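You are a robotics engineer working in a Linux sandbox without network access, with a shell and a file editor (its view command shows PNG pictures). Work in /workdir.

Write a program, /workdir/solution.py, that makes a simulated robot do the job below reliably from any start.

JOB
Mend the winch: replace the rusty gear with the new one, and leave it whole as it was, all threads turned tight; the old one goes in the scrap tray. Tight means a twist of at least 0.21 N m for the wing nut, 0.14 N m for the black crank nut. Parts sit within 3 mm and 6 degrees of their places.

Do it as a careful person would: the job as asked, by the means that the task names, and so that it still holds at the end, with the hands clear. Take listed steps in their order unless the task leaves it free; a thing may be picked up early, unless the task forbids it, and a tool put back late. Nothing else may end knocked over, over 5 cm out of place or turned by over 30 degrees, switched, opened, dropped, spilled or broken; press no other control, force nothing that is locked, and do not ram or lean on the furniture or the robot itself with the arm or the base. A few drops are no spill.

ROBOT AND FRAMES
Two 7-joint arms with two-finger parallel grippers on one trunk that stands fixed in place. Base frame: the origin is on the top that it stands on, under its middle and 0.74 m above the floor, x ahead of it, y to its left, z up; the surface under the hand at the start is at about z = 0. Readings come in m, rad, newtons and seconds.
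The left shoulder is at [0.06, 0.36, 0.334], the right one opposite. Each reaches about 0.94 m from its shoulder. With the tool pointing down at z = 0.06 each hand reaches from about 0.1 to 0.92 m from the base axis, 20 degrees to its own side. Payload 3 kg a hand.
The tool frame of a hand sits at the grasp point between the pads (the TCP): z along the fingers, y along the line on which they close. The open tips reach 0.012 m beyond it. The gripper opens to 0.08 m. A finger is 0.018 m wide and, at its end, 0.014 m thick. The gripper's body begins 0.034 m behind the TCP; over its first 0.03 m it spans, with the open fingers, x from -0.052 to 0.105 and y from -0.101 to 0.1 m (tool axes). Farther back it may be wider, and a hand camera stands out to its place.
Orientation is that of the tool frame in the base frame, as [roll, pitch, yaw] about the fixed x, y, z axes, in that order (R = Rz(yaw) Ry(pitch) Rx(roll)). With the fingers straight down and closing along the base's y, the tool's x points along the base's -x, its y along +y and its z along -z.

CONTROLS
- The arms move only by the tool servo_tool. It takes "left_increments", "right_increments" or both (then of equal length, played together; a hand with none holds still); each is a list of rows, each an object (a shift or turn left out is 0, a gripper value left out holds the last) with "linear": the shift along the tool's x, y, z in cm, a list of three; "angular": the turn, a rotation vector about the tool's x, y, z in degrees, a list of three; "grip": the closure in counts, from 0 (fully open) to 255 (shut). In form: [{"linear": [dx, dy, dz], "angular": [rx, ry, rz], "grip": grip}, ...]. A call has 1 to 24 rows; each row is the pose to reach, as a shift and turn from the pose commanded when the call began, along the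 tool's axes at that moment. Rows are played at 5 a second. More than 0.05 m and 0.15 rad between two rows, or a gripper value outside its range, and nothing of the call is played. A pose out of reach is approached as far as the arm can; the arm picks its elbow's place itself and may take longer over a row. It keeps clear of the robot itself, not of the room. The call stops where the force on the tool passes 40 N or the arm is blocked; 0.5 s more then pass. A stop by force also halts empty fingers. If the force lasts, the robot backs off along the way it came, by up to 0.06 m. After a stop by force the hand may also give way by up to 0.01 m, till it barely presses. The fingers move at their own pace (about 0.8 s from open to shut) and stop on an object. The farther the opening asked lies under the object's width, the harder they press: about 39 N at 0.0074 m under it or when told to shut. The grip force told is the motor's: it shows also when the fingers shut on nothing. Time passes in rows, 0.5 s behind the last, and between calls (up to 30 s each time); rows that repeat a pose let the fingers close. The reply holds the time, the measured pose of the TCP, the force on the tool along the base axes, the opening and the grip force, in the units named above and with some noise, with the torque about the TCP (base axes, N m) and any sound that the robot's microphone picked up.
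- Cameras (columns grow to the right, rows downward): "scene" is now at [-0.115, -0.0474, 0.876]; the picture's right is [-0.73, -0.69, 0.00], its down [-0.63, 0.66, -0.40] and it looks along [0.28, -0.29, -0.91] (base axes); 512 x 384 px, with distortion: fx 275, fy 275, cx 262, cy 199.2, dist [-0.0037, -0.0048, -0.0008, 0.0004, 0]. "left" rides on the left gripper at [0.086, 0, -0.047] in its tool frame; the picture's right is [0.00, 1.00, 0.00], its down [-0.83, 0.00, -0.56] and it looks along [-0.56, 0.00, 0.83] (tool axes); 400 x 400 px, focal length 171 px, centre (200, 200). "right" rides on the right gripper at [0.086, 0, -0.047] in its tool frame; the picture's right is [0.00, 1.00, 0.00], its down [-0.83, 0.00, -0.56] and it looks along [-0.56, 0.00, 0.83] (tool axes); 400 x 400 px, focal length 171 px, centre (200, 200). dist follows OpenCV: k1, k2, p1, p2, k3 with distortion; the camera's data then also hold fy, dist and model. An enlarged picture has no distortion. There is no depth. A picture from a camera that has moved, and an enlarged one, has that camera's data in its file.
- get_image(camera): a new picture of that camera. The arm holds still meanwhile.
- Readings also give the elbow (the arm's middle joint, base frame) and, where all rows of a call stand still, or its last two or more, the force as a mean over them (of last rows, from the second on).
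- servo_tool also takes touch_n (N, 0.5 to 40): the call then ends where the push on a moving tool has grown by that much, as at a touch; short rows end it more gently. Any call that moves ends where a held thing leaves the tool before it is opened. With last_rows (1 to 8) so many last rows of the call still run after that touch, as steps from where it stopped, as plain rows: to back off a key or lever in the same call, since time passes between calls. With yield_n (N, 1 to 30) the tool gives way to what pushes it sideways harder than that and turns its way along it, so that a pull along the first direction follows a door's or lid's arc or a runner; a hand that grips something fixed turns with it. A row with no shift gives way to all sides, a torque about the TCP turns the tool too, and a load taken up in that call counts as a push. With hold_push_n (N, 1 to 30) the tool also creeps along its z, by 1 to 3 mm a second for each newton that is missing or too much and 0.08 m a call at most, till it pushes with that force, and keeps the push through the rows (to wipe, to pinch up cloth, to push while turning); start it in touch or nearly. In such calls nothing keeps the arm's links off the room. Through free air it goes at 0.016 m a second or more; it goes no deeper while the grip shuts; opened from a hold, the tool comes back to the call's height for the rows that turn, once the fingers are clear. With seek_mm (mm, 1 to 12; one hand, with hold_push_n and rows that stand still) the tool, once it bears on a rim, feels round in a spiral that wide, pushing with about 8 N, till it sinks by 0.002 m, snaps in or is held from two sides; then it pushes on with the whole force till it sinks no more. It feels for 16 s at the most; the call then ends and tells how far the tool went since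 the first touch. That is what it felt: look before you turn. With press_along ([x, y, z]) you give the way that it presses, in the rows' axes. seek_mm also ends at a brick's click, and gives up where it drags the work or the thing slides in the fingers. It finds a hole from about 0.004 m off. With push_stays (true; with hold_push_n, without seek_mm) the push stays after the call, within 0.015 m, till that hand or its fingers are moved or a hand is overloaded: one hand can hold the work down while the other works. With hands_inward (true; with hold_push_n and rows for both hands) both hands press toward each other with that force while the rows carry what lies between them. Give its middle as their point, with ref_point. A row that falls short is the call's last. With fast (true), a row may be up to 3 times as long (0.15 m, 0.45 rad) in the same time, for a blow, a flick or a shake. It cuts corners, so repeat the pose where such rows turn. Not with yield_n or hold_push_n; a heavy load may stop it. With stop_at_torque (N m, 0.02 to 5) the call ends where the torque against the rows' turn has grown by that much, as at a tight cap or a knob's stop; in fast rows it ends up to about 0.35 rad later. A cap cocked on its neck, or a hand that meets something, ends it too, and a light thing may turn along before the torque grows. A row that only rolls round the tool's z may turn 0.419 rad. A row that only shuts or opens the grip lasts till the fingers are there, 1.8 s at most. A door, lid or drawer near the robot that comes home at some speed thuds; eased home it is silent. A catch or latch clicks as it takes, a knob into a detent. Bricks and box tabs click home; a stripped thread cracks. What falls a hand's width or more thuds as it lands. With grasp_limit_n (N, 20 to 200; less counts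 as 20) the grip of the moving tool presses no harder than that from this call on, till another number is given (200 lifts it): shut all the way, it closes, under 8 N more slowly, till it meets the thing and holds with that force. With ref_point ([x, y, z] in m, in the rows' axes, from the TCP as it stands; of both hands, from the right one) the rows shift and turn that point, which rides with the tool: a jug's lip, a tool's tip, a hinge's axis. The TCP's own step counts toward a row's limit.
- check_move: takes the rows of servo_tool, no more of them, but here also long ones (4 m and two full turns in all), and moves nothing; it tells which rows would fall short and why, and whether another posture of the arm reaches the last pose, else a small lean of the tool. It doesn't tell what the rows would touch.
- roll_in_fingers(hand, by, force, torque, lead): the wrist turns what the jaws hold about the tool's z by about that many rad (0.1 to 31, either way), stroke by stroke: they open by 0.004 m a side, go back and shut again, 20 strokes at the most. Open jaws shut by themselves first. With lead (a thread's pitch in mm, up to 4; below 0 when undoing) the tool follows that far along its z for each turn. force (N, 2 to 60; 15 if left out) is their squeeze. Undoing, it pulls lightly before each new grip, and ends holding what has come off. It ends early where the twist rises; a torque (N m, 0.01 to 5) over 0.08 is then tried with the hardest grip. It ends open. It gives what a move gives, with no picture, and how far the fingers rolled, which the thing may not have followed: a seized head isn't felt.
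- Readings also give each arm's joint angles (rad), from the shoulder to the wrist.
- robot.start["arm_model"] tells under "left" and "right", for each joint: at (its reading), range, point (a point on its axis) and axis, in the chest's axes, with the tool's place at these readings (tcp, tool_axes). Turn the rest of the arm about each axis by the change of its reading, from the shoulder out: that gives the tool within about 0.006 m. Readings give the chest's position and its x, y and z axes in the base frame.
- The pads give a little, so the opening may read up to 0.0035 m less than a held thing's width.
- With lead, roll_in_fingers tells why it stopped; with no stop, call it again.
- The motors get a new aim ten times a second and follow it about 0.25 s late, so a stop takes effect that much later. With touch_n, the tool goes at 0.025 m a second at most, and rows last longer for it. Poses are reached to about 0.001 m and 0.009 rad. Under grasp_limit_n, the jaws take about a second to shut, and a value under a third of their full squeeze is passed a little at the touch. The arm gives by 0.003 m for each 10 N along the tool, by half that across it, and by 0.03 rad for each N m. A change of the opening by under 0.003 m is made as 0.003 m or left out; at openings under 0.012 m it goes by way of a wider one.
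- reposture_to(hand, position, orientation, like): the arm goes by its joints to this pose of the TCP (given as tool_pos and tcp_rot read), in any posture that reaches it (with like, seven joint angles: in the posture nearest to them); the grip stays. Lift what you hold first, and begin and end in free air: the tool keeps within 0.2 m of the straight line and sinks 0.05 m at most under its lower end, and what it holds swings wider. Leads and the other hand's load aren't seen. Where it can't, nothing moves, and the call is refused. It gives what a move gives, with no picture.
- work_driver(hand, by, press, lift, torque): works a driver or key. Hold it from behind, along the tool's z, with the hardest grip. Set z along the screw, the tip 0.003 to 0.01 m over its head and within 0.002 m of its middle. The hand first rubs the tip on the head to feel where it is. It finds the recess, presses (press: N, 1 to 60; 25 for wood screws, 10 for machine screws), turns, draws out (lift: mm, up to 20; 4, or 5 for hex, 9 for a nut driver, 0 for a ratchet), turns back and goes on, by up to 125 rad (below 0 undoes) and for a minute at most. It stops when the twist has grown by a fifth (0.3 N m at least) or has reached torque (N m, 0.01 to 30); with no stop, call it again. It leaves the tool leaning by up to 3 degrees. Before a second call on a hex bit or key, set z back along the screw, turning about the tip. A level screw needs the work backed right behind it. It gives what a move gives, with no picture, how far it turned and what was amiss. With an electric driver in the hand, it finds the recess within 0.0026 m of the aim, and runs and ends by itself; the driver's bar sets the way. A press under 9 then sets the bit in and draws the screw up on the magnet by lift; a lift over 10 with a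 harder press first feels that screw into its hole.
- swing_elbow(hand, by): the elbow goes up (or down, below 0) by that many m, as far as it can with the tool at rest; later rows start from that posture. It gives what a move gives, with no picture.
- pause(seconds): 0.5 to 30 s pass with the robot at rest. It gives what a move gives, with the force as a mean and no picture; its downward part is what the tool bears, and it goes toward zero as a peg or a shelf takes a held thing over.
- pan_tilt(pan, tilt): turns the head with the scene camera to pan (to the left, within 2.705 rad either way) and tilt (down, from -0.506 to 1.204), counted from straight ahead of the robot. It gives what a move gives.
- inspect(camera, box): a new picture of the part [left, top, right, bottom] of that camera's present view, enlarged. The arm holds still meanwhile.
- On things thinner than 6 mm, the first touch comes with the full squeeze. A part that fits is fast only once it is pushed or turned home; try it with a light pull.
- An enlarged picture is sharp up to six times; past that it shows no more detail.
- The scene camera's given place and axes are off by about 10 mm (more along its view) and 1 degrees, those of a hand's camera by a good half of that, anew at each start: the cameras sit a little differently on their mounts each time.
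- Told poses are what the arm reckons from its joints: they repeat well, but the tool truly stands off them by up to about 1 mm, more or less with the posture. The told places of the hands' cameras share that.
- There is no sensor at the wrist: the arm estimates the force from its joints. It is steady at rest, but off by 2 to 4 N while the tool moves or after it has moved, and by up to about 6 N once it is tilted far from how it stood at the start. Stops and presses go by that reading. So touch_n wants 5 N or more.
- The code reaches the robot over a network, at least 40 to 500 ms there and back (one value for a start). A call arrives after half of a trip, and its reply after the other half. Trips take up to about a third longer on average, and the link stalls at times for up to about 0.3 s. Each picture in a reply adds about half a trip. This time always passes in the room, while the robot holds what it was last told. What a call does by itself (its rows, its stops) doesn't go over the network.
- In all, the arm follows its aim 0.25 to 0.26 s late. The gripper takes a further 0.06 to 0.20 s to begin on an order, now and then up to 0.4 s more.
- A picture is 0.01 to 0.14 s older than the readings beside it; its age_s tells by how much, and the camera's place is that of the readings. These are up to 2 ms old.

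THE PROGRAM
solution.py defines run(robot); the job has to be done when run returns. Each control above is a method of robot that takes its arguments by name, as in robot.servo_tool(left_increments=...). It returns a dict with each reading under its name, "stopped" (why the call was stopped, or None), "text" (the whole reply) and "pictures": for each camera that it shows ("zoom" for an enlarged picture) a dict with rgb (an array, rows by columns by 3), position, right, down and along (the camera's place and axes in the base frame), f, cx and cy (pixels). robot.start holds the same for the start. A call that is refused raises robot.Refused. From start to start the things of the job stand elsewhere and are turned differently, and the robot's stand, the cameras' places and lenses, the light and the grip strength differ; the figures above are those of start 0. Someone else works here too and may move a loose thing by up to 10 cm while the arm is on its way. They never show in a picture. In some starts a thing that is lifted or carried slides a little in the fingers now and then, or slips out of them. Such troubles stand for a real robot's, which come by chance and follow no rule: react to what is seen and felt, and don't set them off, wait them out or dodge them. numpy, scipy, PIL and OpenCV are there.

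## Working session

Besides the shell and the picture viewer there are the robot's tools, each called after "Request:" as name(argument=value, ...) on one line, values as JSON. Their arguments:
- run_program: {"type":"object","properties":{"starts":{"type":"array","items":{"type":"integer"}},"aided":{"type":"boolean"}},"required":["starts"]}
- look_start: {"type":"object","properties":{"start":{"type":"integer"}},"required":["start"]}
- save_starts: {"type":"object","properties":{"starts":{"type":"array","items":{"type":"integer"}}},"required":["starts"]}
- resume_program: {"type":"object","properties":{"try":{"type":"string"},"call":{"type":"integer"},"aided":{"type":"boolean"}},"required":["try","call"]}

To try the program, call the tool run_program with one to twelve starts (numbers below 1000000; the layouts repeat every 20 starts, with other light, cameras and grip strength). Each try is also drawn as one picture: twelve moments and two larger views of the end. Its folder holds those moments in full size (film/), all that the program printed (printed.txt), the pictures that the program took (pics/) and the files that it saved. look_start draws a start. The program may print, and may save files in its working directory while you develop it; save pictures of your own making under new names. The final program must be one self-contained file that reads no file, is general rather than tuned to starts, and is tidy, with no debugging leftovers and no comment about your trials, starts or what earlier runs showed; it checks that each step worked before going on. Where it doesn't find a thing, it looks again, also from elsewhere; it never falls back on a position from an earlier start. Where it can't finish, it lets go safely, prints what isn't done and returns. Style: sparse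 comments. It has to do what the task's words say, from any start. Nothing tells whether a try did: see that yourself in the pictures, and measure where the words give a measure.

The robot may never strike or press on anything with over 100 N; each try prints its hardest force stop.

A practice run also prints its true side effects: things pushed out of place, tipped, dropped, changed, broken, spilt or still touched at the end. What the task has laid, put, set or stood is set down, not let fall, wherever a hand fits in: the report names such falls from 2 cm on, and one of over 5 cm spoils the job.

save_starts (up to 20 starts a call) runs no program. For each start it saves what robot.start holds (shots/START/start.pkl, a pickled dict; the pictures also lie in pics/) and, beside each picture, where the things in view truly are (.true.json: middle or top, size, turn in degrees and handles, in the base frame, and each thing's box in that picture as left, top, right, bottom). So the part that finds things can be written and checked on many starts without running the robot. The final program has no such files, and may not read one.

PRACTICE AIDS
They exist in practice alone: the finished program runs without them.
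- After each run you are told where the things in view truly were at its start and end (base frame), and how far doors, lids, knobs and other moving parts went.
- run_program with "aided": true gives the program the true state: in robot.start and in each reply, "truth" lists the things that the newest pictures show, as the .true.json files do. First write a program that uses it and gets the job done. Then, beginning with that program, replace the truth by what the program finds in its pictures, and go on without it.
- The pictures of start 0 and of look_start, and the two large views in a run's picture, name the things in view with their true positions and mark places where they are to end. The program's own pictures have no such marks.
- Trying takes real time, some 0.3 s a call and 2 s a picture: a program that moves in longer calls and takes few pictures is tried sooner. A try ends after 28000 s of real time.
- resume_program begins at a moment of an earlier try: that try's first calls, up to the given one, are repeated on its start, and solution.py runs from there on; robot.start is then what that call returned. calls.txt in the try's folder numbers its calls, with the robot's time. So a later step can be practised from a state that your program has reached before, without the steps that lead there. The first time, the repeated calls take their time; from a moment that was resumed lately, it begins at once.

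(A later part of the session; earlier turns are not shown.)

```bash
cd /workdir; cat src/40_arm.py src/50_things.py
```

```text
FLIP = pose(R=np.diag([-1.0, 1.0, -1.0]))
HIGH = 0.33  # the fingers pass over everything on the bench
WRIST = 2.0  # how far the wrist is turned from its middle, rad
BODY = np.concatenate([grid(0.05, 0.0125) * [1, 2, 1] - 0.034 * Z, grid(0.03, 0.015) * [1, 1.5, 1] + [0.08, 0, -0.034],
                       0.06 * circle(12) - 0.14 * Z, 0.06 * circle(12) - 0.24 * Z])


class Setback(Exception):
    """A step went wrong in a way that a new look and try may mend."""


class Stuck(Exception):
    """The job can't go on."""


def hand(p, yaw):
    return level(p, yaw) @ FLIP


def hand_yaw(T):
    return np.arctan2(-T[..., 1, 0] - T[..., 0, 1], T[..., 1, 1] - T[..., 0, 0])


def fingertips(width):
    return np.array([[x, side * (width / 2 + y), z] for x in (-0.009, 0.009) for side in (-1, 1)
                     for y, z in ((0, 0.011), (0.014, 0.011), (0.025, -0.018))])


class Arm:
    def __init__(self, robot, side):
        self.robot, self.side = robot, side
        self.sign = 1 if side == 'right' else -1
        self.shoulder = np.array(robot.start['arm_model'][side]['point'][0]) * [1, 1, 0]
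        self.read(robot.start)
        self.goal = self.at
        picture = robot.start['pictures'][side]
        self.mount = Mount(inverse(self.at) @ camera_pose(picture))
        self.lens = picture['f'], picture['cx']
        self.home = self.station(0.34, -0.15)
        self.held = None  # the part in the fingers

    def read(self, reply):
        def get(name):
            return np.array(reply['%s_%s' % (self.side, name)], float)

        self.at = pose(get('tool_pos'), Rotation.from_euler('xyz', get('tcp_rot')).as_matrix())
        self.force, self.twist = get('ft_force'), get('wrist_torque')[2]
        self.width, self.joints = float(get('width')), get('joint angles')
        return reply

    def radius(self, p):
        return np.linalg.norm((p - self.shoulder)[..., :2], axis=-1)

    def bearing(self, p):
        return np.arctan2(p[..., 1] - self.shoulder[1], p[..., 0] - self.shoulder[0])

    def around(self, radius, bearing, z):
        return self.shoulder + [radius * math.cos(bearing), radius * math.sin(bearing), z]

    def middle(self, p):
        """The yaw at which the wrist is in the middle of its range."""
        return self.bearing(p) + self.sign * PI / 4

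    def wrist(self, T):
        return wrap(hand_yaw(T) - self.middle(T[..., :3, 3]))

    def over(self, p, wrist=0.0):
        return hand(p, self.middle(p) + wrist)

    def station(self, radius, inward):
        return self.over(self.around(radius, self.sign * inward, HIGH))

    def crowding(self, p):
        """How far (m) places lie outside the zone in which this hand works with ease."""
        other = np.linalg.norm((p - self.shoulder * [1, -1, 0])[..., :2], axis=-1)
        gaps = 0.31 - self.radius(p), self.radius(p) - 0.74, 0.265 - other, 0.2 - np.linalg.norm(p[..., :2], axis=-1)
        return np.maximum(gaps, 0).sum(0)

    def strain(self, T):
        return self.crowding(T[..., :3, 3] - 0.2 * T[..., :3, 2]) + 0.2 * np.maximum(abs(self.wrist(T)) - WRIST, 0)

    def rows(self, poses, widths=None):
        rows, last = [], np.zeros(3)
        for k, T in enumerate(poses):
            step = inverse(self.goal) @ T
            vector = turn_vector(step[:3, :3])
            if norm(last) > 2 and vector @ last < 0:
                vector = vector - 2 * PI * unit(vector)
            last = vector
            rows.append({'linear': (step[:3, 3] * 100).tolist(), 'angular': np.degrees(vector).tolist()})
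            if widths and widths.get(k) is not None:
                rows[-1]['grip'] = int(round(np.clip(255 * (1 - widths[k] / 0.08), 0, 255)))
        return {self.side + '_increments': rows}

    def reaches(self, poses):
        return 'fall short' not in self.robot.check_move(**self.rows(poses))['text']

    def play(self, poses, widths=None, **options):
        """One call of up to 24 poses; widths maps a row to the opening asked there. Tells why it stopped."""
        start = self.goal
        stopped = self.read(self.robot.servo_tool(**self.rows(poses, widths), **options))['stopped']
        self.goal = self.at if stopped else poses[-1]
        if stopped and "row's line" in stopped:
            way = unit(poses[-1][:3, 3] - start[:3, 3])
            self.goal = moved(poses[-1], way * (way @ (self.at[:3, 3] - poses[-1][:3, 3])))
        if self.held and self.width < self.held.least_width:
            part, self.held = self.held, None
            part.pose, part.lost = self.at @ part.in_hand, True
            raise Setback('the %s slipped out of the fingers' % part.name)
        return stopped

    def line(self, start, end, count=40):
        """Poses on a straight way that keeps off the shoulder and never winds the wrist past its stops."""
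        a, b = start[:3, 3], end[:3, 3]
        wrists = [self.wrist(T) for T in (start, end)]
        leans = [turn_vector(hand(0 * Z, hand_yaw(T))[:3, :3].T @ T[:3, :3]) for T in (start, end)]
        nearest = min(self.radius(a), self.radius(b), 0.32)
        poses = []
        for t in np.linspace(0, 1, count + 1):
            p = a + t * (b - a)
            p = self.around(max(self.radius(p), nearest), self.bearing(p), p[2])
            poses.append(self.over(p, wrists[0] + t * (wrists[1] - wrists[0])) @ pose(R=turn(leans[0] + t * (leans[1] - leans[0]))))
        return np.array(poses)

    def follow(self, poses, step=0.03, swing=0.13, width=None, **options):
        """Plays a way, cut into rows of that length; tells why it stopped."""
        poses = [self.goal] + list(poses)
        moves = [(b[:3, 3] - a[:3, 3], turn_vector(b[:3, :3] @ a[:3, :3].T)) for a, b in zip(poses, poses[1:])]
        cost = np.cumsum([0] + [max(norm(shift) / step, norm(vector) / swing, 1e-6) for shift, vector in moves])
        count, rows = math.ceil(cost[-1]), []
        for place in np.interp(np.arange(1, count + 1) / count * cost[-1], cost, range(len(cost))):
            k = min(int(place), len(moves) - 1)
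            shift, vector = ((place - k) * part for part in moves[k])
            rows.append(pose(poses[k][:3, 3] + shift, turn(vector) @ poses[k][:3, :3]))
        for k in range(0, count, 24):
            stopped = self.play(rows[k:k + 24], {0: width}, **options)
            if stopped:
                return stopped
        return None

    def miss(self, target):
        off = inverse(target) @ self.at
        return max(norm(off[:3, 3]), 0.08 * norm(turn_vector(off[:3, :3])))

    def run_through(self, poses, within=0.003, **options):
        """A way through free air that has to arrive."""
        if self.follow(poses, **options):
            raise Setback('the %s arm met something on its way' % self.side)
        for _ in range(2):
            if within < self.miss(poses[-1]) < 0.03:
                self.goal = self.at
                self.follow(poses[-1:])
        if self.miss(poses[-1]) > max(within, 0.003):
            self.goal = self.at
            raise Setback('the %s arm fell short' % self.side)

    def move(self, target, within=0.003, **options):
        self.run_through(self.line(self.goal, target), within, **options)

    def rise(self, z, **options):
        if self.goal[2, 3] < z - 0.001:
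            self.run_through([moved(self.goal, (z - self.goal[2, 3]) * Z)], 0.01, **options)

    def feel(self, target, force=6):
        """Goes slowly until the push grows by force; tells how far from the target it ended."""
        way = unit(target[:3, 3] - self.goal[:3, 3])
        self.follow([target], 0.005, touch_n=force)
        return way @ (target[:3, 3] - self.at[:3, 3])

    def jaws(self, width):
        self.play([self.goal], {0: width})

    def let_go(self, width):
        part, self.held = self.held, None
        if part:
            part.pose = self.at @ part.in_hand
        self.jaws(width)

    def rest(self):
        self.read(self.robot.pause(seconds=0.5))

    def straighten(self):
        """Brings an elbow that has drifted sideways back up."""
        if abs(self.joints[2]) > 0.45:
            self.read(self.robot.swing_elbow(hand=self.side, by=0.2))
            self.goal = self.at

    def look(self, points=None, margin=0.01):
        """A picture from the hand, enlarged round the points."""
        if points is None:
            return View(self.robot.get_image(camera=self.side)['pictures'][self.side], self.mount, self.width)
        f, half = self.lens
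        c = apply(inverse(self.at @ self.mount.true()), points)
        depth = np.maximum(c[:, 2:], 0.03)
        uv, pad = f * c[:, :2] / depth + half, f * margin / depth
        low, high = (uv - pad).min(0).clip(0, 2 * half), (uv + pad).max(0).clip(0, 2 * half)
        size = int(np.clip((high - low).max(), half / 3, 2 * half))
        corner = ((low + high - size) / 2).clip(0, 2 * half - size).astype(int)
        reply = self.robot.inspect(camera=self.side, box=corner.tolist() + (corner + size).tolist())
        return View(reply['pictures']['zoom'], self.mount, self.width)


ON_BENCH = 0.005, 0.005, 0.0007, 0.003, 0.003, 0.2
ON_PIN = 0.0005, 0.0005, 0.002, 0.02, 0.02, 0.3
IN_HAND = 0.003, 0.0003, 0.003, 0.01, 0.1, 0.02


class Thing:
    """Something that the job needs; period is the turn after which it looks the same."""

    def __init__(self, name, shape, colour, period):
        self.name, self.shape, self.colour, self.period = name, shape, colour, period
        self.pose, self.lost = None, False

    def corners(self):
        return apply(self.pose, self.shape.corners())

    def outline(self):
        return np.concatenate([self.shape.corners(), self.shape.edges[::5, 0]])

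    def turns(self, span):
        """Turns about z to try within that span, spaced to suit the thing's size."""
        step = 0.003 / np.linalg.norm(self.shape.corners()[:, :2], axis=1).max()
        return grid(min(span, self.period / 2), step, ([1],))[:, 0]


class Part(Thing):
    """A thing that the fingers take: at grip, with the hand at one of the yaws (degrees)."""

    def __init__(self, name, shape, colour, period, seat, grip, yaws, width, opening):
        super().__init__(name, shape, colour, period)
        self.seat, self.grip, self.yaws = pose(seat), np.array(grip), np.radians(yaws)
        self.width, self.least_width, self.opening = width, max(0.001, width - 0.005), opening
        self.in_hand = None

    def holds(self, tilts=(0,)):
        return [hand(self.grip, yaw) @ pose(R=turn(tilt * Y)) for tilt in tilts for yaw in self.yaws]


class Nut(Part):
    """A threaded part; the fingers have to rise by hop to turn back over it."""

    def __init__(self, *part, pitch, tight, hop):
        super().__init__(*part)
        self.pitch, self.tight, self.hop = pitch, tight, hop
        self.undone = 0.0  # rad from its tight place


def gear(name, colour):
    return Part(name, gear_shape(), colour, PI / 3, (SPINDLE, 0, 0.012), (0, 0, 0.085), range(30, 360, 60), 0.017, 0.035)


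def wing_nut(x):
    return Nut('wing nut', wing_shape(), 'steel', PI, (x, 0, 0.058), (0, 0, 0.0235), (0, 180), 0.0026, 0.014,
               pitch=0.001, tight=0.21, hop=0.0095)


def black_nut():
    return Nut('black nut', knob_shape(), 'black', 0, (SPINDLE, 0, 0.1), (0, 0, 0.0135), range(0, 360, 15), 0.0285, 0.04,
               pitch=0.00125, tight=0.14, hop=0)


def crank():
    return Part('crank', crank_shape(), 'steel', 2 * PI, (SPINDLE, 0, 0.084), (0, 0, 0.0175), range(0, 181, 45), 0.029, 0.045)


def cover_plate():
    return Part('cover plate', plate_shape(), 'blue', 2 * PI, (0, 0, 0.054), (-0.03, 0, 0.015), (0, 180), 0.0517, 0.07)


class Winch(Part):
    """The frame with the parts that are on it. Whole, it is held by the cover plate, leaning away from the crank."""

    def __init__(self, parts):
        super().__init__('winch', frame_shape(), 'blue', 2 * PI, (0, 0, 0), (0, 0, 0), (), 0.05, 0.07)
        self.frame, self.fitted, self.least_width = self.shape, {}, 0.04
        for part in parts:
            self.take(part, part.seat)

    def take(self, part, seat):
        self.fitted[part] = seat
        self.rebuild()

    def give_up(self, part):
        del self.fitted[part]
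        self.rebuild()

    def rebuild(self):
        self.shape = Shape().add(self.frame)
        for part, seat in self.fitted.items():
            self.shape.add(part.shape, seat)

    def holds(self, tilts=None):
        return [pose([x, 0, z], turn(tilt * Y)) @ hand(0 * Z, yaw)
                for x, z, tilt, yaw in ((-0.04, 0.068, -0.2, 0), (-0.04, 0.068, -0.35, PI), (0.083, 0.059, 0.5, PI), (0.083, 0.059, 0.6, 0))]
```

```bash
cd /workdir; cat src/60_eyes.py src/70_hands.py
```

```text
class Eyes:
    """Keeps track of where the things are."""

    def __init__(self, robot):
        self.robot, self.bench = robot, Bench()
        self.arms = [Arm(robot, side) for side in ('right', 'left')]
        self.old, self.new = gear('rusty gear', 'rust'), gear('new gear', 'gold')
        self.plate, self.crank, self.knob = cover_plate(), crank(), black_nut()
        self.wings = [wing_nut(-STUD), wing_nut(STUD)]
        self.stack = [self.plate, *self.wings, self.crank, self.knob]
        self.winch = Winch([self.old] + self.stack)
        self.tray = Thing('scrap tray', tray_shape(), 'red', PI)

    def where(self, thing):
        return self.winch.pose @ self.winch.fitted[thing] if thing in self.winch.fitted else thing.pose

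    def loose(self, *apart):
        held = [arm.held for arm in self.arms]
        return [thing for thing in [self.winch, self.tray, self.old, self.new] + self.stack
                if thing.pose is not None and thing not in [*self.winch.fitted, *held, *apart]]

    def heights(self, *apart, margin=0.015):
        return self.bench.heights([(thing.shape, thing.pose) for thing in self.loose(*apart)], margin)

    def spot(self, views, thing, areas, span, step):
        """Looks for a thing on the bench at each patch of its colour."""
        z = thing.shape.corners()[:, 2].max() / 2.5
        tried, best = [], 0.2
        for p, _ in sorted((blob for view in views for blob in blobs(view, thing.colour, z, *areas)), key=lambda blob: -blob[1]):
            near = sorted((view for view in views if view.inside(view.project(p), 10)), key=lambda view: -view.scale(p))[:3]
            if near and all(norm(p - other) > span for other in tried):
                tried.append(p)
                poses = turned(level(p - z * Z), np.arange(0, thing.period, 0.1))
                T, quality = match(near, thing.shape, poses, grid(span, step), step, ON_BENCH)
                share = np.mean([colour_share(view, thing.colour, thing.shape, T) for view in near])
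                if quality * min(share, 0.5) > best and quality > 0.4:
                    thing.pose, thing.lost, best = T, False, quality * min(share, 0.5)

    def survey(self):
        """Looks along the bench with both hands, maps it, and finds the winch, the new gear and the tray."""
        for arm in self.arms:
            arm.rise(HIGH)
            arm.move(arm.home, 0.01)
        views = []
        for arm in self.arms:
            own = []
            for station, yaw in ((arm.home, -1.0), (arm.station(0.36, 0.8), PI / 2)):
                arm.move(hand(station[:3, 3], arm.sign * yaw), 0.01)
                own.append(arm.look())
            sight_fingers(own + [View(self.robot.start['pictures'][arm.side], arm.mount, self.robot.start[arm.side + '_width'])])
            for view in own:
                self.bench.learn(view)
            for outward in (0.5, 0.8):
                station = arm.station(0.35, -outward)
                if self.bench.bare[self.bench.distance(station[:3, 3] - 0.13 * arm.sign * Y) < 0.05].mean() > 0.8:
                    arm.home = station
            arm.move(hand(arm.home[:3, 3], arm.sign * 1.3), 0.01)
            views += own + [arm.look()]
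            self.bench.learn(views[-1])
            arm.move(arm.home, 0.01)
            arm.straighten()
        self.spot(views, self.winch, (0.004, 0.03), 0.06, 0.005)
        self.spot(views, self.new, (0.0004, 0.004), 0.02, 0.002)
        self.spot(views, self.tray, (0.005, 0.03), 0.04, 0.004)
        for thing in (self.winch, self.new, self.tray):
            if thing.pose is None:
                raise Stuck('the %s is nowhere to be seen' % thing.name)
            self.bench.bare |= self.bench.footprint(thing.corners(), 0.02)

    def trace(self, arm, view, thing):
        """Refines the pose of a thing on the bench."""
        others = [(other.shape, other.pose) for other in self.loose(thing)]
        if arm.held:
            others.append((arm.held.shape, arm.at @ arm.held.in_hand))
        span = 0.04 if thing is self.winch else 0.6
        T, quality = match([view], thing.shape, turned(thing.pose, thing.turns(span)), grid(0.008, 0.001), 0.001, ON_BENCH, others)
        if quality < 0.4:
            thing.lost = True
            raise Setback('the %s is not where it was' % thing.name)
        thing.pose = T

    def trace_fitted(self, view, part):
        """Refines the pose of a part on the winch."""
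        seat = self.winch.fitted[part]
        self.winch.give_up(part)
        T = self.winch.pose @ seat
        T, quality = match([view], part.shape, turned(T, part.turns(PI / 2 if part.period < 4 else 0.1)), grid(0.001, 0.001, (Z,)),
                           0.001, ON_PIN, [(self.winch.shape, self.winch.pose)])
        found = inverse(self.winch.pose) @ T
        self.winch.take(part, level([*part.seat[:2, 3], found[2, 3]], heading(found)) if quality > 0.35 else seat)
        return quality

    def trace_held(self, arm, view):
        """Refines how the held part sits in the fingers."""
        part, axes = arm.held, arm.at[:3, :3]
        others = [(other.shape, other.pose) for other in self.loose()]
        for span, tilts in ((0.002, (-0.05, 0, 0.05)), (0.01, np.linspace(-0.6, 0.6, 25))):
            poses = [arm.at @ pose(R=turn(tilt * Y)) @ part.in_hand for tilt in tilts]
            T, quality = match([view], part.shape, poses, grid(span, 0.001, axes.T[::2]), 0.001, IN_HAND, others, axes)
            if quality > 0.55:
                break
        if quality > 0.35:
            part.in_hand = inverse(arm.at) @ T
        return quality

    def sight(self, arm, thing):
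        """A close look at a thing that is about to be touched."""
        fitted = thing in self.winch.fitted
        whole = self.winch if fitted else thing
        view = arm.look(whole.corners(), 0.015)
        self.trace(arm, view, whole)
        if fitted:
            self.trace_fitted(view, thing)


TILTS = 0, 0.35, -0.35, 0.6, -0.6


class Hands(Eyes):
    """Moves the hands and carries things."""

    def route(self, arm, start, end, field, points):
        """A way that stays low but clears everything; it ends over end if that isn't clear."""
        poses = arm.line(start, end)
        z = poses[:, 2, 3]
        needed = np.maximum(z + self.bench.overlap(field, poses, points) + 0.012, min(z[0], z[-1]))
        needed[[0, -1]] = np.maximum(needed[[0, -1]], z[[0, -1]])
        steps = np.linalg.norm(np.diff(poses[:, :2, 3], axis=0), axis=1) + 0.1 * abs(np.diff(arm.wrist(poses))) + 0.002
        along = np.r_[0, np.cumsum(steps)]
        poses[:, 2, 3] = (needed - abs(along[:, None] - along)).max(1)
        return poses

    def load(self, part, in_hand, width):
        """Points of the hand and of what it holds, in the tool's axes."""
        return np.concatenate([BODY, fingertips(width)] + ([apply(in_hand, part.outline())] if part else []))

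    def travel(self, arm, target, width=None):
        self.make_way(arm)
        points = self.load(arm.held, arm.held and arm.held.in_hand, width or arm.width)
        poses = self.route(arm, arm.goal, target, self.heights(), points)
        arm.rise(poses[0, 2, 3])
        arm.run_through(poses, width=width)

    def make_way(self, *arms):
        """Sends the other arms to their places of rest."""
        for arm in self.arms:
            if arm not in arms and arm.miss(arm.home) > 0.02:
                poses = self.route(arm, arm.goal, arm.home, self.heights(), self.load(None, None, arm.width))
                arm.rise(poses[0, 2, 3])
                arm.run_through(poses, 0.01)
                arm.straighten()

    def choose(self, part, places, costs, arms, tilts=(0,), apart=()):
        """The easiest arm, hold and place to carry a part to, or None."""
        source, field = self.where(part), self.heights(part, *apart)
        fitted, options = part in self.winch.fitted, []
        for hold in part.holds(tilts):
            points = self.load(part, inverse(hold), part.opening)
            start, ends = source @ hold, places @ hold
            blocked = 0 if fitted else max(0, self.bench.overlap(field, start[None], BODY)[0])
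            crowded = self.bench.overlap(field, ends, points).clip(0)
            for arm in arms:
                strain = arm.strain(start) + arm.strain(ends)
                total = costs + 3 * strain + 10 * (blocked + crowded) + 0.2 * lean(hold @ FLIP)
                total += 0.02 * (abs(arm.wrist(start)) + abs(arm.wrist(ends)))
                options += [(total[k], strain[k], arm, hold, places[k]) for k in total.argsort()[:1] if blocked + crowded[k] < 0.005]
        for _, strain, arm, hold, place in sorted(options, key=lambda option: option[0])[:25]:
            if strain < 0.005 or strain < 0.2 and self.feasible(arm, part, hold, place):
                return arm, hold, place
        return None

    def feasible(self, arm, part, hold, place):
        self.make_way(arm)
        start, end = self.where(part) @ hold, place @ hold
        first = self.route(arm, arm.goal, start, self.heights(), self.load(None, None, part.opening))
        second = self.route(arm, start, end, self.heights(part), self.load(part, inverse(hold), part.width))
        return arm.reaches([*first[::5], start, *second[::5], end, moved(end, 0.04 * Z)])

    def spots(self, part, arms):
        """Places on the bench within easy reach of these arms, and what it costs to use each."""
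        cells = self.bench.cells[::4, ::4]
        source = self.where(part)[:3, 3]
        distance = np.linalg.norm(cells - source * [1, 1, 0], axis=-1)
        crowding = sum(arm.crowding(cells) for arm in arms)
        near_tray = np.maximum(0.21 - np.linalg.norm(cells - self.tray.pose[:3, 3], axis=-1), 0)
        free = (self.heights(part, margin=0.03)[::4, ::4] < 0) & (crowding < 0.01)
        cost = (distance + 10 * crowding + 2 * near_tray)[free]
        best = cost.argsort()[:250]
        yaws = np.arange(12) * PI / 6 if part.period > 2 else np.arange(6) * PI / 18
        return np.array([level(p, yaw) for p in cells[free][best] for yaw in yaws]), np.repeat(cost[best], len(yaws))

    def nearest_hold(self, part, hold, wanted):
        """The same hold on a part that was seen anew, turned by the part's symmetry toward the wanted pose."""
        T = self.where(part) @ hold
        off = hand_yaw(wanted) - hand_yaw(T)
        return level(0 * Z, off - (wrap(off, part.period) if part.period else 0)) @ hold

    def grasp(self, arm, part, hold):
        """Takes a part in the fingers after a look at it; gives the hold that it used."""
        wanted = self.where(part) @ hold
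        self.travel(arm, moved(wanted, 0.03 * Z), part.opening)
        arm.straighten()
        self.sight(arm, part)
        hold = self.nearest_hold(part, hold, wanted)
        target = self.where(part) @ hold
        arm.move(moved(target, (arm.goal[2, 3] - target[2, 3]) * Z), 0.001)
        if arm.feel(target, 8) > 0.002:
            raise Setback('the fingers came down on something beside the %s' % part.name)
        arm.jaws(0)
        if not part.least_width < arm.width < part.width + 0.004:
            raise Setback('the fingers missed the %s' % part.name)
        part.in_hand = inverse(arm.at) @ self.where(part)
        part.in_hand[1, 3] = inverse(hold)[1, 3]
        return hold

    def lift(self, arm, part):
        """Draws a grasped part straight up until it is clear."""
        arm.held = part
        if part in self.winch.fitted:
            self.winch.give_up(part)
        depth = self.bench.overlap(self.heights(margin=0.01), arm.goal[None], apply(part.in_hand, part.outline()))[0]
        if arm.feel(moved(arm.goal, (max(depth, 0) + 0.012) * Z), 12) > 0.005:
            raise Setback('the %s is stuck' % part.name)

    def set_down(self, arm, place):
        part = arm.held
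        self.travel(arm, moved(place, 0.012 * Z) @ inverse(part.in_hand))
        self.trace_held(arm, arm.look(apply(arm.at @ part.in_hand, part.shape.corners())))
        target = place @ inverse(part.in_hand)
        arm.move(moved(target, (arm.goal @ part.in_hand - place)[2, 3] * Z))
        arm.move(moved(target, 0.01 * Z))
        if arm.feel(moved(target, -0.005 * Z)) > 0.012:
            raise Setback('the %s met something before it stood' % part.name)
        self.release(arm, part)

    def release(self, arm, part):
        arm.let_go(part.opening)
        arm.rise(arm.goal[2, 3] + 0.03)

    def carry(self, part, plan):
        arm, hold, place = plan
        wanted = place @ hold
        hold = self.grasp(arm, part, hold)
        self.lift(arm, part)
        self.set_down(arm, wanted @ inverse(hold))

    def park(self, part, arms, users, tilts=(0,)):
        """Carries a part with one of the arms to a free place that the users reach."""
        plan = self.choose(part, *self.spots(part, users), arms, tilts)
        if not plan:
            raise Stuck('there is no way to put the %s aside' % part.name)
        self.carry(part, plan)
```

```bash
cd /workdir; cat src/80_job.py dev/log.py
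```

```text
class Job(Hands):
    def __init__(self, robot):
        super().__init__(robot)
        self.arm = None  # the arm that works on the winch
        self.origin = None  # where the winch stood, while it stands elsewhere

    def slide_winch(self, places, costs):
        """Slides the whole winch over the bench to the cheapest of the places that has a clear way."""
        winch, field = self.winch, self.heights(self.winch)
        foot, start = winch.outline()[::6], winch.pose
        places, costs = places[costs.argsort()[:60]], np.sort(costs)[:60]
        clear = [self.bench.overlap(field, self.sweep(start, place), foot).max() <= max(0.002, self.bench.overlap(field, start[None], foot)[0])
                 for place in places]
        plan = any(clear) and self.choose(winch, places[clear], costs[clear], self.arms)
        if not plan:
            raise Stuck('the winch cannot be moved to where it is needed')
        arm, hold, place = plan
        hold = self.grasp(arm, winch, hold)
        if self.origin is None:
            self.origin = winch.pose
        arm.held = winch
        arm.follow(self.sweep(winch.pose, place) @ hold, 0.01, 0.05)
        arm.goal = arm.at
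        self.release(arm, winch)
        self.sight(arm, winch)
        if norm((winch.pose - place)[:2, 3]) > 0.015:
            raise Setback('the winch did not follow the hand')

    def sweep(self, start, end):
        angle = wrap(heading(end) - heading(start))
        return np.array([pose(start[:3, 3] + t * (end - start)[:3, 3], turn(t * angle * Z) @ start[:3, :3]) for t in np.linspace(0, 1, 9)])

    def make_room(self):
        """Chooses the arm for the work; a winch that stands too near the robot is slid clear of it."""
        now = self.winch.pose
        pins = np.array([[-STUD, 0, 0], [STUD, 0, 0], [SPINDLE, 0, 0]])
        swept = np.concatenate([pin + 0.11 * circle(16) + 0.105 * Z for pin in pins])

        def awkward(arm, places):
            crowding = arm.crowding(pins @ places[:, :3, :3].transpose(0, 2, 1) + places[:, None, :3, 3]).max(1)
            return crowding + self.bench.overlap(self.heights(self.winch, margin=0.005), places, swept).clip(0)

        def errands(arm):
            return sum(0.01 * (arm.crowding(thing.pose[:3, 3]) > 0.01) for thing in (self.new, self.tray))

        self.arm = min(self.arms, key=lambda arm: awkward(arm, now[None])[0] + errands(arm))
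        if awkward(self.arm, now[None])[0] > 0.015:
            shifts = grid(0.25, 0.0125)
            places = np.array([moved(T, shift) for T in turned(now, (0, -0.35, 0.35)) for shift in shifts])
            costs = np.min([20 * awkward(arm, places) + errands(arm) for arm in self.arms], 0)
            costs += np.tile(np.linalg.norm(shifts, axis=1), 3) + np.repeat([0, 0.04, 0.04], len(shifts))
            costs += 20 * self.bench.overlap(self.heights(self.winch, margin=0.025), places, self.winch.outline()[::6]).clip(0)
            self.slide_winch(places, costs)
            self.arm = min(self.arms, key=lambda arm: awkward(arm, self.winch.pose[None])[0] + errands(arm))

    def put_back(self):
        if self.origin is not None:
            self.slide_winch(self.origin[None], np.zeros(1))
            self.origin = None

    def calibrate(self):
        """Fits the camera's mount and the winch to two close pictures."""
        arm, winch, views = self.arm, self.winch, []
        for wrist in (-0.9, 0.9):
            self.travel(arm, arm.over(winch.pose[:3, 3] + 0.16 * Z, wrist), 0.04)
            views.append(arm.look(np.r_[winch.corners(), apply(arm.at, fingertips(arm.width))]))
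        self.trace(arm, views[-1], winch)
        winch.pose = fit(views, winch.shape, winch.pose, ON_BENCH, mount=arm.mount)
        for part in [self.crank] + self.wings:
            self.trace_fitted(views[-1], part)
        self.crank.seat = level(self.crank.seat[:3, 3], heading(winch.fitted[self.crank]))

    def on_axis(self, nut, height, wrist):
        """The tool's pose on a nut that stands that high over its seat."""
        T = self.winch.pose @ nut.seat @ hand(nut.grip + height * Z, 0)
        return T @ level(0 * Z, self.arm.wrist(T) - wrist)

    def spiral(self, nut, start, angle, swing=0.4):
        """Poses that turn the hand about the nut's axis and follow its thread."""
        axis, count = self.winch.pose @ nut.seat, max(1, math.ceil(abs(angle) / swing))
        return [axis @ level(a * nut.pitch / (2 * PI) * Z, a) @ inverse(axis) @ start for a in np.arange(1, count + 1) / count * angle]

    def comes_off(self, nut, poses):
        """Ends a stroke with a light pull, and tells whether the nut came along."""
        arm = self.arm
        arm.play(poses + [moved(poses[-1], 0.0025 * Z)] * 2)
        if arm.width < nut.least_width:
            raise Setback('the fingers lost the %s' % nut.name)
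        return arm.at[2, 3] - poses[-1][2, 3] > 0.0013 and arm.feel(moved(poses[-1], 0.008 * Z), 7) < 0.002

    def regrip(self, nut, height, wrist):
        """Lets the nut go, turns back by half a turn and takes it again."""
        arm, target = self.arm, self.on_axis(nut, height, wrist)
        start = moved(arm.goal, (target - arm.goal)[2, 3] * Z)
        angle = wrist - arm.wrist(start)
        back = [moved(target, nut.hop * Z) @ level(0 * Z, a) for a in np.linspace(angle, 0, 9)]
        stopped = arm.play([start, start] + back + [target] * 3, {1: nut.opening, 13: 0})
        if stopped or not nut.least_width < arm.width < nut.width + 0.004:
            raise Setback('the fingers missed the %s' % nut.name)

    def unscrew(self, nut):
        arm = self.arm
        T = self.where(nut)
        hold = min(nut.holds(), key=lambda hold: abs(arm.wrist(T @ hold) + (0.2 if nut.period else PI / 2)))
        hold = self.grasp(arm, nut, hold)
        arm.goal = arm.at
        arm.move(self.where(nut) @ hold, 0.002)
        height = self.winch.fitted[nut][2, 3] - nut.seat[2, 3]
        for _ in range(24):
            angle = PI / 2 - arm.wrist(arm.goal)
            poses = self.spiral(nut, arm.goal, angle, 0.4 if nut.undone else 0.14)
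            if self.comes_off(nut, poses[:22]):
                return
            nut.undone += angle
            height += angle * nut.pitch / (2 * PI)
            self.winch.take(nut, inverse(self.winch.pose) @ poses[-1] @ inverse(hold))
            self.regrip(nut, height, -PI / 2)
        raise Stuck('the %s does not come off' % nut.name)

    def take_off(self, part):
        arm = self.arm
        if isinstance(part, Nut):
            self.unscrew(part)
            part.in_hand = inverse(hand(part.grip, 0))
            hold = inverse(part.in_hand)
            part.pose = arm.at @ part.in_hand
            self.lift(arm, part)
            part.holds, holds = (lambda tilts: [hold]), part.holds
            places, costs = self.spots(part, [arm])
            plan = self.choose(part, np.array([T for place in places for T in turned(place, np.arange(6) * PI / 3)]), np.repeat(costs, 6), [arm])
            del part.holds
            self.set_down(arm, plan[2])
        else:
            self.park(part, [arm], [arm])

    def scrap(self):
        """Takes the rusty gear to the tray, by way of the bench if one hand can't do it."""
        old, tray = self.old, self.tray
        shifts = grid(0.03, 0.015) * [1.5, 1, 1]
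        places = np.array([tray.pose @ level(shift + 0.004 * Z, yaw) for shift in shifts for yaw in np.arange(12) * PI / 6])
        costs = np.repeat(np.linalg.norm(shifts, axis=1), 12)
        if old in self.winch.fitted:
            plan = self.choose(old, places, costs, [self.arm], apart=[tray])
            if not plan:
                self.park(old, [self.arm], self.arms)
        if old not in self.winch.fitted:
            plan = self.choose(old, places, costs, self.arms, TILTS, [tray])
        if not plan:
            raise Stuck('no hand reaches the scrap tray')
        self.carry(old, plan)

    def align(self, part, seat, height):
        """Brings the held part over its seat, by pictures that show both."""
        arm, winch = self.arm, self.winch
        for _ in range(3):
            view = arm.look(np.r_[apply(arm.at @ part.in_hand, part.shape.corners()), winch.corners()])
            self.trace_held(arm, view)
            self.trace(arm, view, winch)
            target = winch.pose @ moved(seat, height * Z) @ inverse(part.in_hand)
            near = arm.miss(target) < 0.002
            arm.goal = arm.at
            arm.move(target, 0.0003)
            if near:
                return

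    def fetch(self, part, seats):
        """Picks a part up and carries it over the first of these seats that suits the wrist."""
        arm = self.arm
        places = np.array([self.winch.pose @ seat for seat in seats])
        plan = self.choose(part, places, np.zeros(len(places)), [arm], apart=[self.winch])
        if not plan:
            self.park(part, self.arms, self.arms, TILTS)
            plan = self.choose(part, places, np.zeros(len(places)), [arm], apart=[self.winch])
        _, hold, place = plan
        wanted = place @ hold
        hold = self.grasp(arm, part, hold)
        self.lift(arm, part)
        self.travel(arm, wanted)
        arm.straighten()
        return inverse(self.winch.pose) @ wanted @ inverse(hold)

    def put_on(self, part):
        arm, winch = self.arm, self.winch
        yaw = heading(self.crank.seat) if part in (self.crank, self.new) else 0
        seat = level(part.seat[:3, 3], yaw)
        seat = self.fetch(part, turned(seat, np.arange(0, 6, part.period)))
        self.align(part, seat, (arm.goal @ part.in_hand)[2, 3] - (winch.pose @ seat)[2, 3] - 0.006)
        short = arm.feel(winch.pose @ moved(seat, -0.004 * Z) @ inverse(part.in_hand)) - 0.004
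        if short > 0.002:
            raise Stuck('the %s does not go home (%.4f)' % (part.name, short))
        self.release(arm, part)
        winch.take(part, seat)

    def screw_on(self, nut):
        arm, winch = self.arm, self.winch
        height = (nut.undone + PI / 2) * nut.pitch / (2 * PI)
        seat = inverse(winch.pose) @ self.on_axis(nut, 0, PI / 2) @ inverse(hand(nut.grip, 0))
        seat = self.fetch(nut, turned(seat, [0] if nut.period else np.arange(12) * PI / 6))
        seat = turned(seat, [PI / 2 - arm.wrist(arm.goal)])[0]
        self.travel(arm, winch.pose @ seat @ inverse(nut.in_hand))
        self.align(nut, seat, 0.016)
        arm.feel(winch.pose @ seat @ inverse(nut.in_hand), 5)
        height = (inverse(winch.pose @ seat) @ arm.at @ nut.in_hand)[2, 3]
        start = winch.pose @ moved(seat, (height - 0.001) * Z) @ inverse(nut.in_hand)
        arm.play([start] + self.spiral(nut, start, -PI, 0.14))
        if self.comes_off(nut, [moved(arm.goal, 0.001 * Z)]):
            raise Stuck('the %s did not catch the thread' % nut.name)
        arm.held = None
        winch.take(nut, seat)
        left = nut.undone - PI
        height -= nut.pitch / 2
        for _ in range(30):
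            self.regrip(nut, max(height, 0), PI / 2)
            fast = float(np.clip(left - 0.3, 0, PI))
            stopped = fast and arm.play(self.spiral(nut, arm.goal, -fast), stop_at_torque=1.4 * nut.tight)
            poses = self.spiral(nut, arm.goal, fast - PI, 0.04) if fast < PI else []
            while poses and not stopped:
                stopped, poses = arm.play(poses[:24], stop_at_torque=1.4 * nut.tight), poses[24:]
            if stopped:
                break
            left, height = left - PI, height - nut.pitch / 2
        arm.rest()
        twist = arm.twist
        arm.jaws(nut.opening)
        arm.rest()
        print(nut.name, 'twist', twist - arm.twist)
        winch.take(nut, level(nut.seat[:3, 3], hand_yaw(arm.at) - heading(winch.pose)))
        arm.rise(arm.goal[2, 3] + 0.03)

    def steps(self):
        steps = [(self.survey,), (self.make_room,), (self.calibrate,)]
        steps += [(self.take_off, part) for part in self.stack[::-1]] + [(self.scrap,)]
        steps += [(self.screw_on if isinstance(part, Nut) else self.put_on, part) for part in [self.new] + self.stack]
        return steps + [(self.put_back,), (self.make_way,)]

    def do(self, step, *parts):
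        step(*parts)


def run(robot):
    job = Job(robot)
    try:
        for step in job.steps():
            job.do(*step)
    except (Stuck, Setback) as trouble:
        print('Not done:', trouble)


# ---- development tail: logging and checkpoints ----
import pickle as _pickle, os as _os, traceback as _tb, time as _time
np.set_printoptions(precision=2, suppress=True, linewidth=220)
RESUME = None


class _Log:
    f = None
    calls = 0
    truth = {}
    pic = 0


def log(*a):
    if _Log.f is None:
        _Log.f = open('log.txt', 'w')
    print(*a, file=_Log.f, flush=True)


def _pp(T):
    return '[%.1f %.1f %.1f] yaw %.1f lean %.1f' % (*(T[:3, 3] * 1000), math.degrees(heading(T)), math.degrees(lean(T)))


class _Proxy:
    def __init__(self, robot):
        self._r, self.start, self.Refused = robot, robot.start, robot.Refused

    def __getattr__(self, name):
        def call(**kw):
            r = getattr(self._r, name)(**kw)
            _Log.calls += 1
            side = 'left' if 'left_increments' in kw or kw.get('hand') == 'left' or kw.get('camera') == 'left' else 'right' if name != 'pause' else _Log.side
            _Log.side = side
            opts = {k: (len(v) if k.endswith('increments') else round(v, 3) if isinstance(v, float) else v) for k, v in kw.items()}
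            s = '  #%d %s %s' % (_Log.calls, name, ' '.join('%s=%s' % (k[:5], v) for k, v in opts.items()))
            if name == 'check_move':
                s += ' ' + r['text'][:160]
            elif side + '_tool_pos' in r and name not in ('inspect', 'get_image'):
                T = pose(r[side + '_tool_pos'], Rotation.from_euler('xyz', r[side + '_tcp_rot']).as_matrix())
                q = r[side + '_joint angles']
                s += ' t%.0f %s f%s tq %.2f w %.1f q3 %.2f q7 %.2f' % (r['clock'], _pp(T @ FLIP), np.array(r[side + '_ft_force']).round(0), r[side + '_wrist_torque'][2], r[side + '_width'] * 1000, q[2], q[6])
                if r['stopped']:
                    s += ' STOP ' + r['stopped'][:110]
                s += ''.join(' | ' + l for l in r['text'].split('\n') if not l.startswith(('left', 'right', 'chest', 'head', 'clock', 'stopped', 'truth')) and l.strip())[:200]
            log(s)
            seen = {}
            for t in r.get('truth', []):
                if 'centre' in t and any(k in t['name'] for k in ('winch', 'gear', 'nut', 'tray')):
                    seen.setdefault(t['name'], []).append(t)
            for n, ts in seen.items():
                now = ' & '.join('%s y%s t%s z%s' % (t['centre'], t['yaw'], t['tilt'], t['foot_top_z'][0]) for t in ts)
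                if now != _Log.truth.get(n) and (name != 'servo_tool' or r['stopped'] or _Log.every):
                    _Log.truth[n] = now
                    log('        T', n, now)
            return r
        return call


_Log.every, _Log.side = False, 'right'
_match = match


def match(views, shape, poses, *a, **k):
    t = _time.time()
    T, q = _match(views, shape, poses, *a, **k)
    log('     match n%d %s q %.2f (%.1fs)' % (len(shape.edges), _pp(T), q, _time.time() - t))
    return T, q


def _trace(cls, name):
    inner = getattr(cls, name)

    def outer(self, *a, **k):
        log('   >', name, *[x.name if isinstance(x, Thing) else x.side if isinstance(x, Arm) else '%.4f' % x if isinstance(x, float) else '' for x in a])
        r = inner(self, *a, **k)
        if name == 'trace_held':
            h = inverse(a[0].held.in_hand) @ FLIP
            log('     hold', _pp(h), 'rv', np.degrees(turn_vector(h[:3, :3])))
        if name == 'choose':
            log('     plan', r and (r[0].side, _pp(r[1] @ FLIP), _pp(r[2])))
        return r
    setattr(cls, name, outer)


for _n in 'choose grasp lift set_down trace_held trace_fitted align slide_winch park find recover seat_home tighten'.split():
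    if hasattr(Job, _n):
        _trace(Job, _n)
_do = Job.do


def _state(job):
    import copy
    robot = job.robot
    job.robot = job.arms[0].robot = job.arms[1].robot = None
    mod = __import__('sys').modules
    try:
        return _dump(job)
    finally:
        job.robot = job.arms[0].robot = job.arms[1].robot = robot


class _P(_pickle.Pickler):
    def persistent_id(self, o):
        if isinstance(o, type) and globals().get(o.__name__) is o and o.__name__ in ('Job', 'Arm', 'Mount', 'Bench', 'Shape', 'Thing', 'Part', 'Nut', 'Winch'):
            return o.__name__


class _U(_pickle.Unpickler):
    def persistent_load(self, n):
        return globals()[n]


def _dump(o):
    import io, zlib
    b = io.BytesIO()
    _P(b).dump(o)
    return zlib.compress(b.getvalue())


def _logged_do(self, step, *parts):
    _Log.step += 1
    if _Log.step <= _Log.skip:
        return
    log('== step', _Log.step, step.__name__, *[p.name for p in parts], 'after call', _Log.calls)
    open('job%02d.bin' % _Log.step, 'wb').write(_state(self))
    return _do(self, step, *parts)


Job.do = _logged_do
_Log.step = _Log.skip = 0
_run, _init = run, Job.__init__


def _resumed_init(self, robot):
    import io, zlib
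    self.__dict__.update(_U(io.BytesIO(zlib.decompress(RESUME[0]))).load().__dict__)
    self.robot = self.arms[0].robot = self.arms[1].robot = robot
    _Log.skip, _Log.calls = RESUME[1] - 1, RESUME[2]


def run(robot):
    if RESUME:
        Job.__init__ = _resumed_init
    try:
        _run(_Proxy(robot))
    except Exception:
        log(_tb.format_exc())
        print(_tb.format_exc()[-600:])
    print('steps', _Log.step)
```

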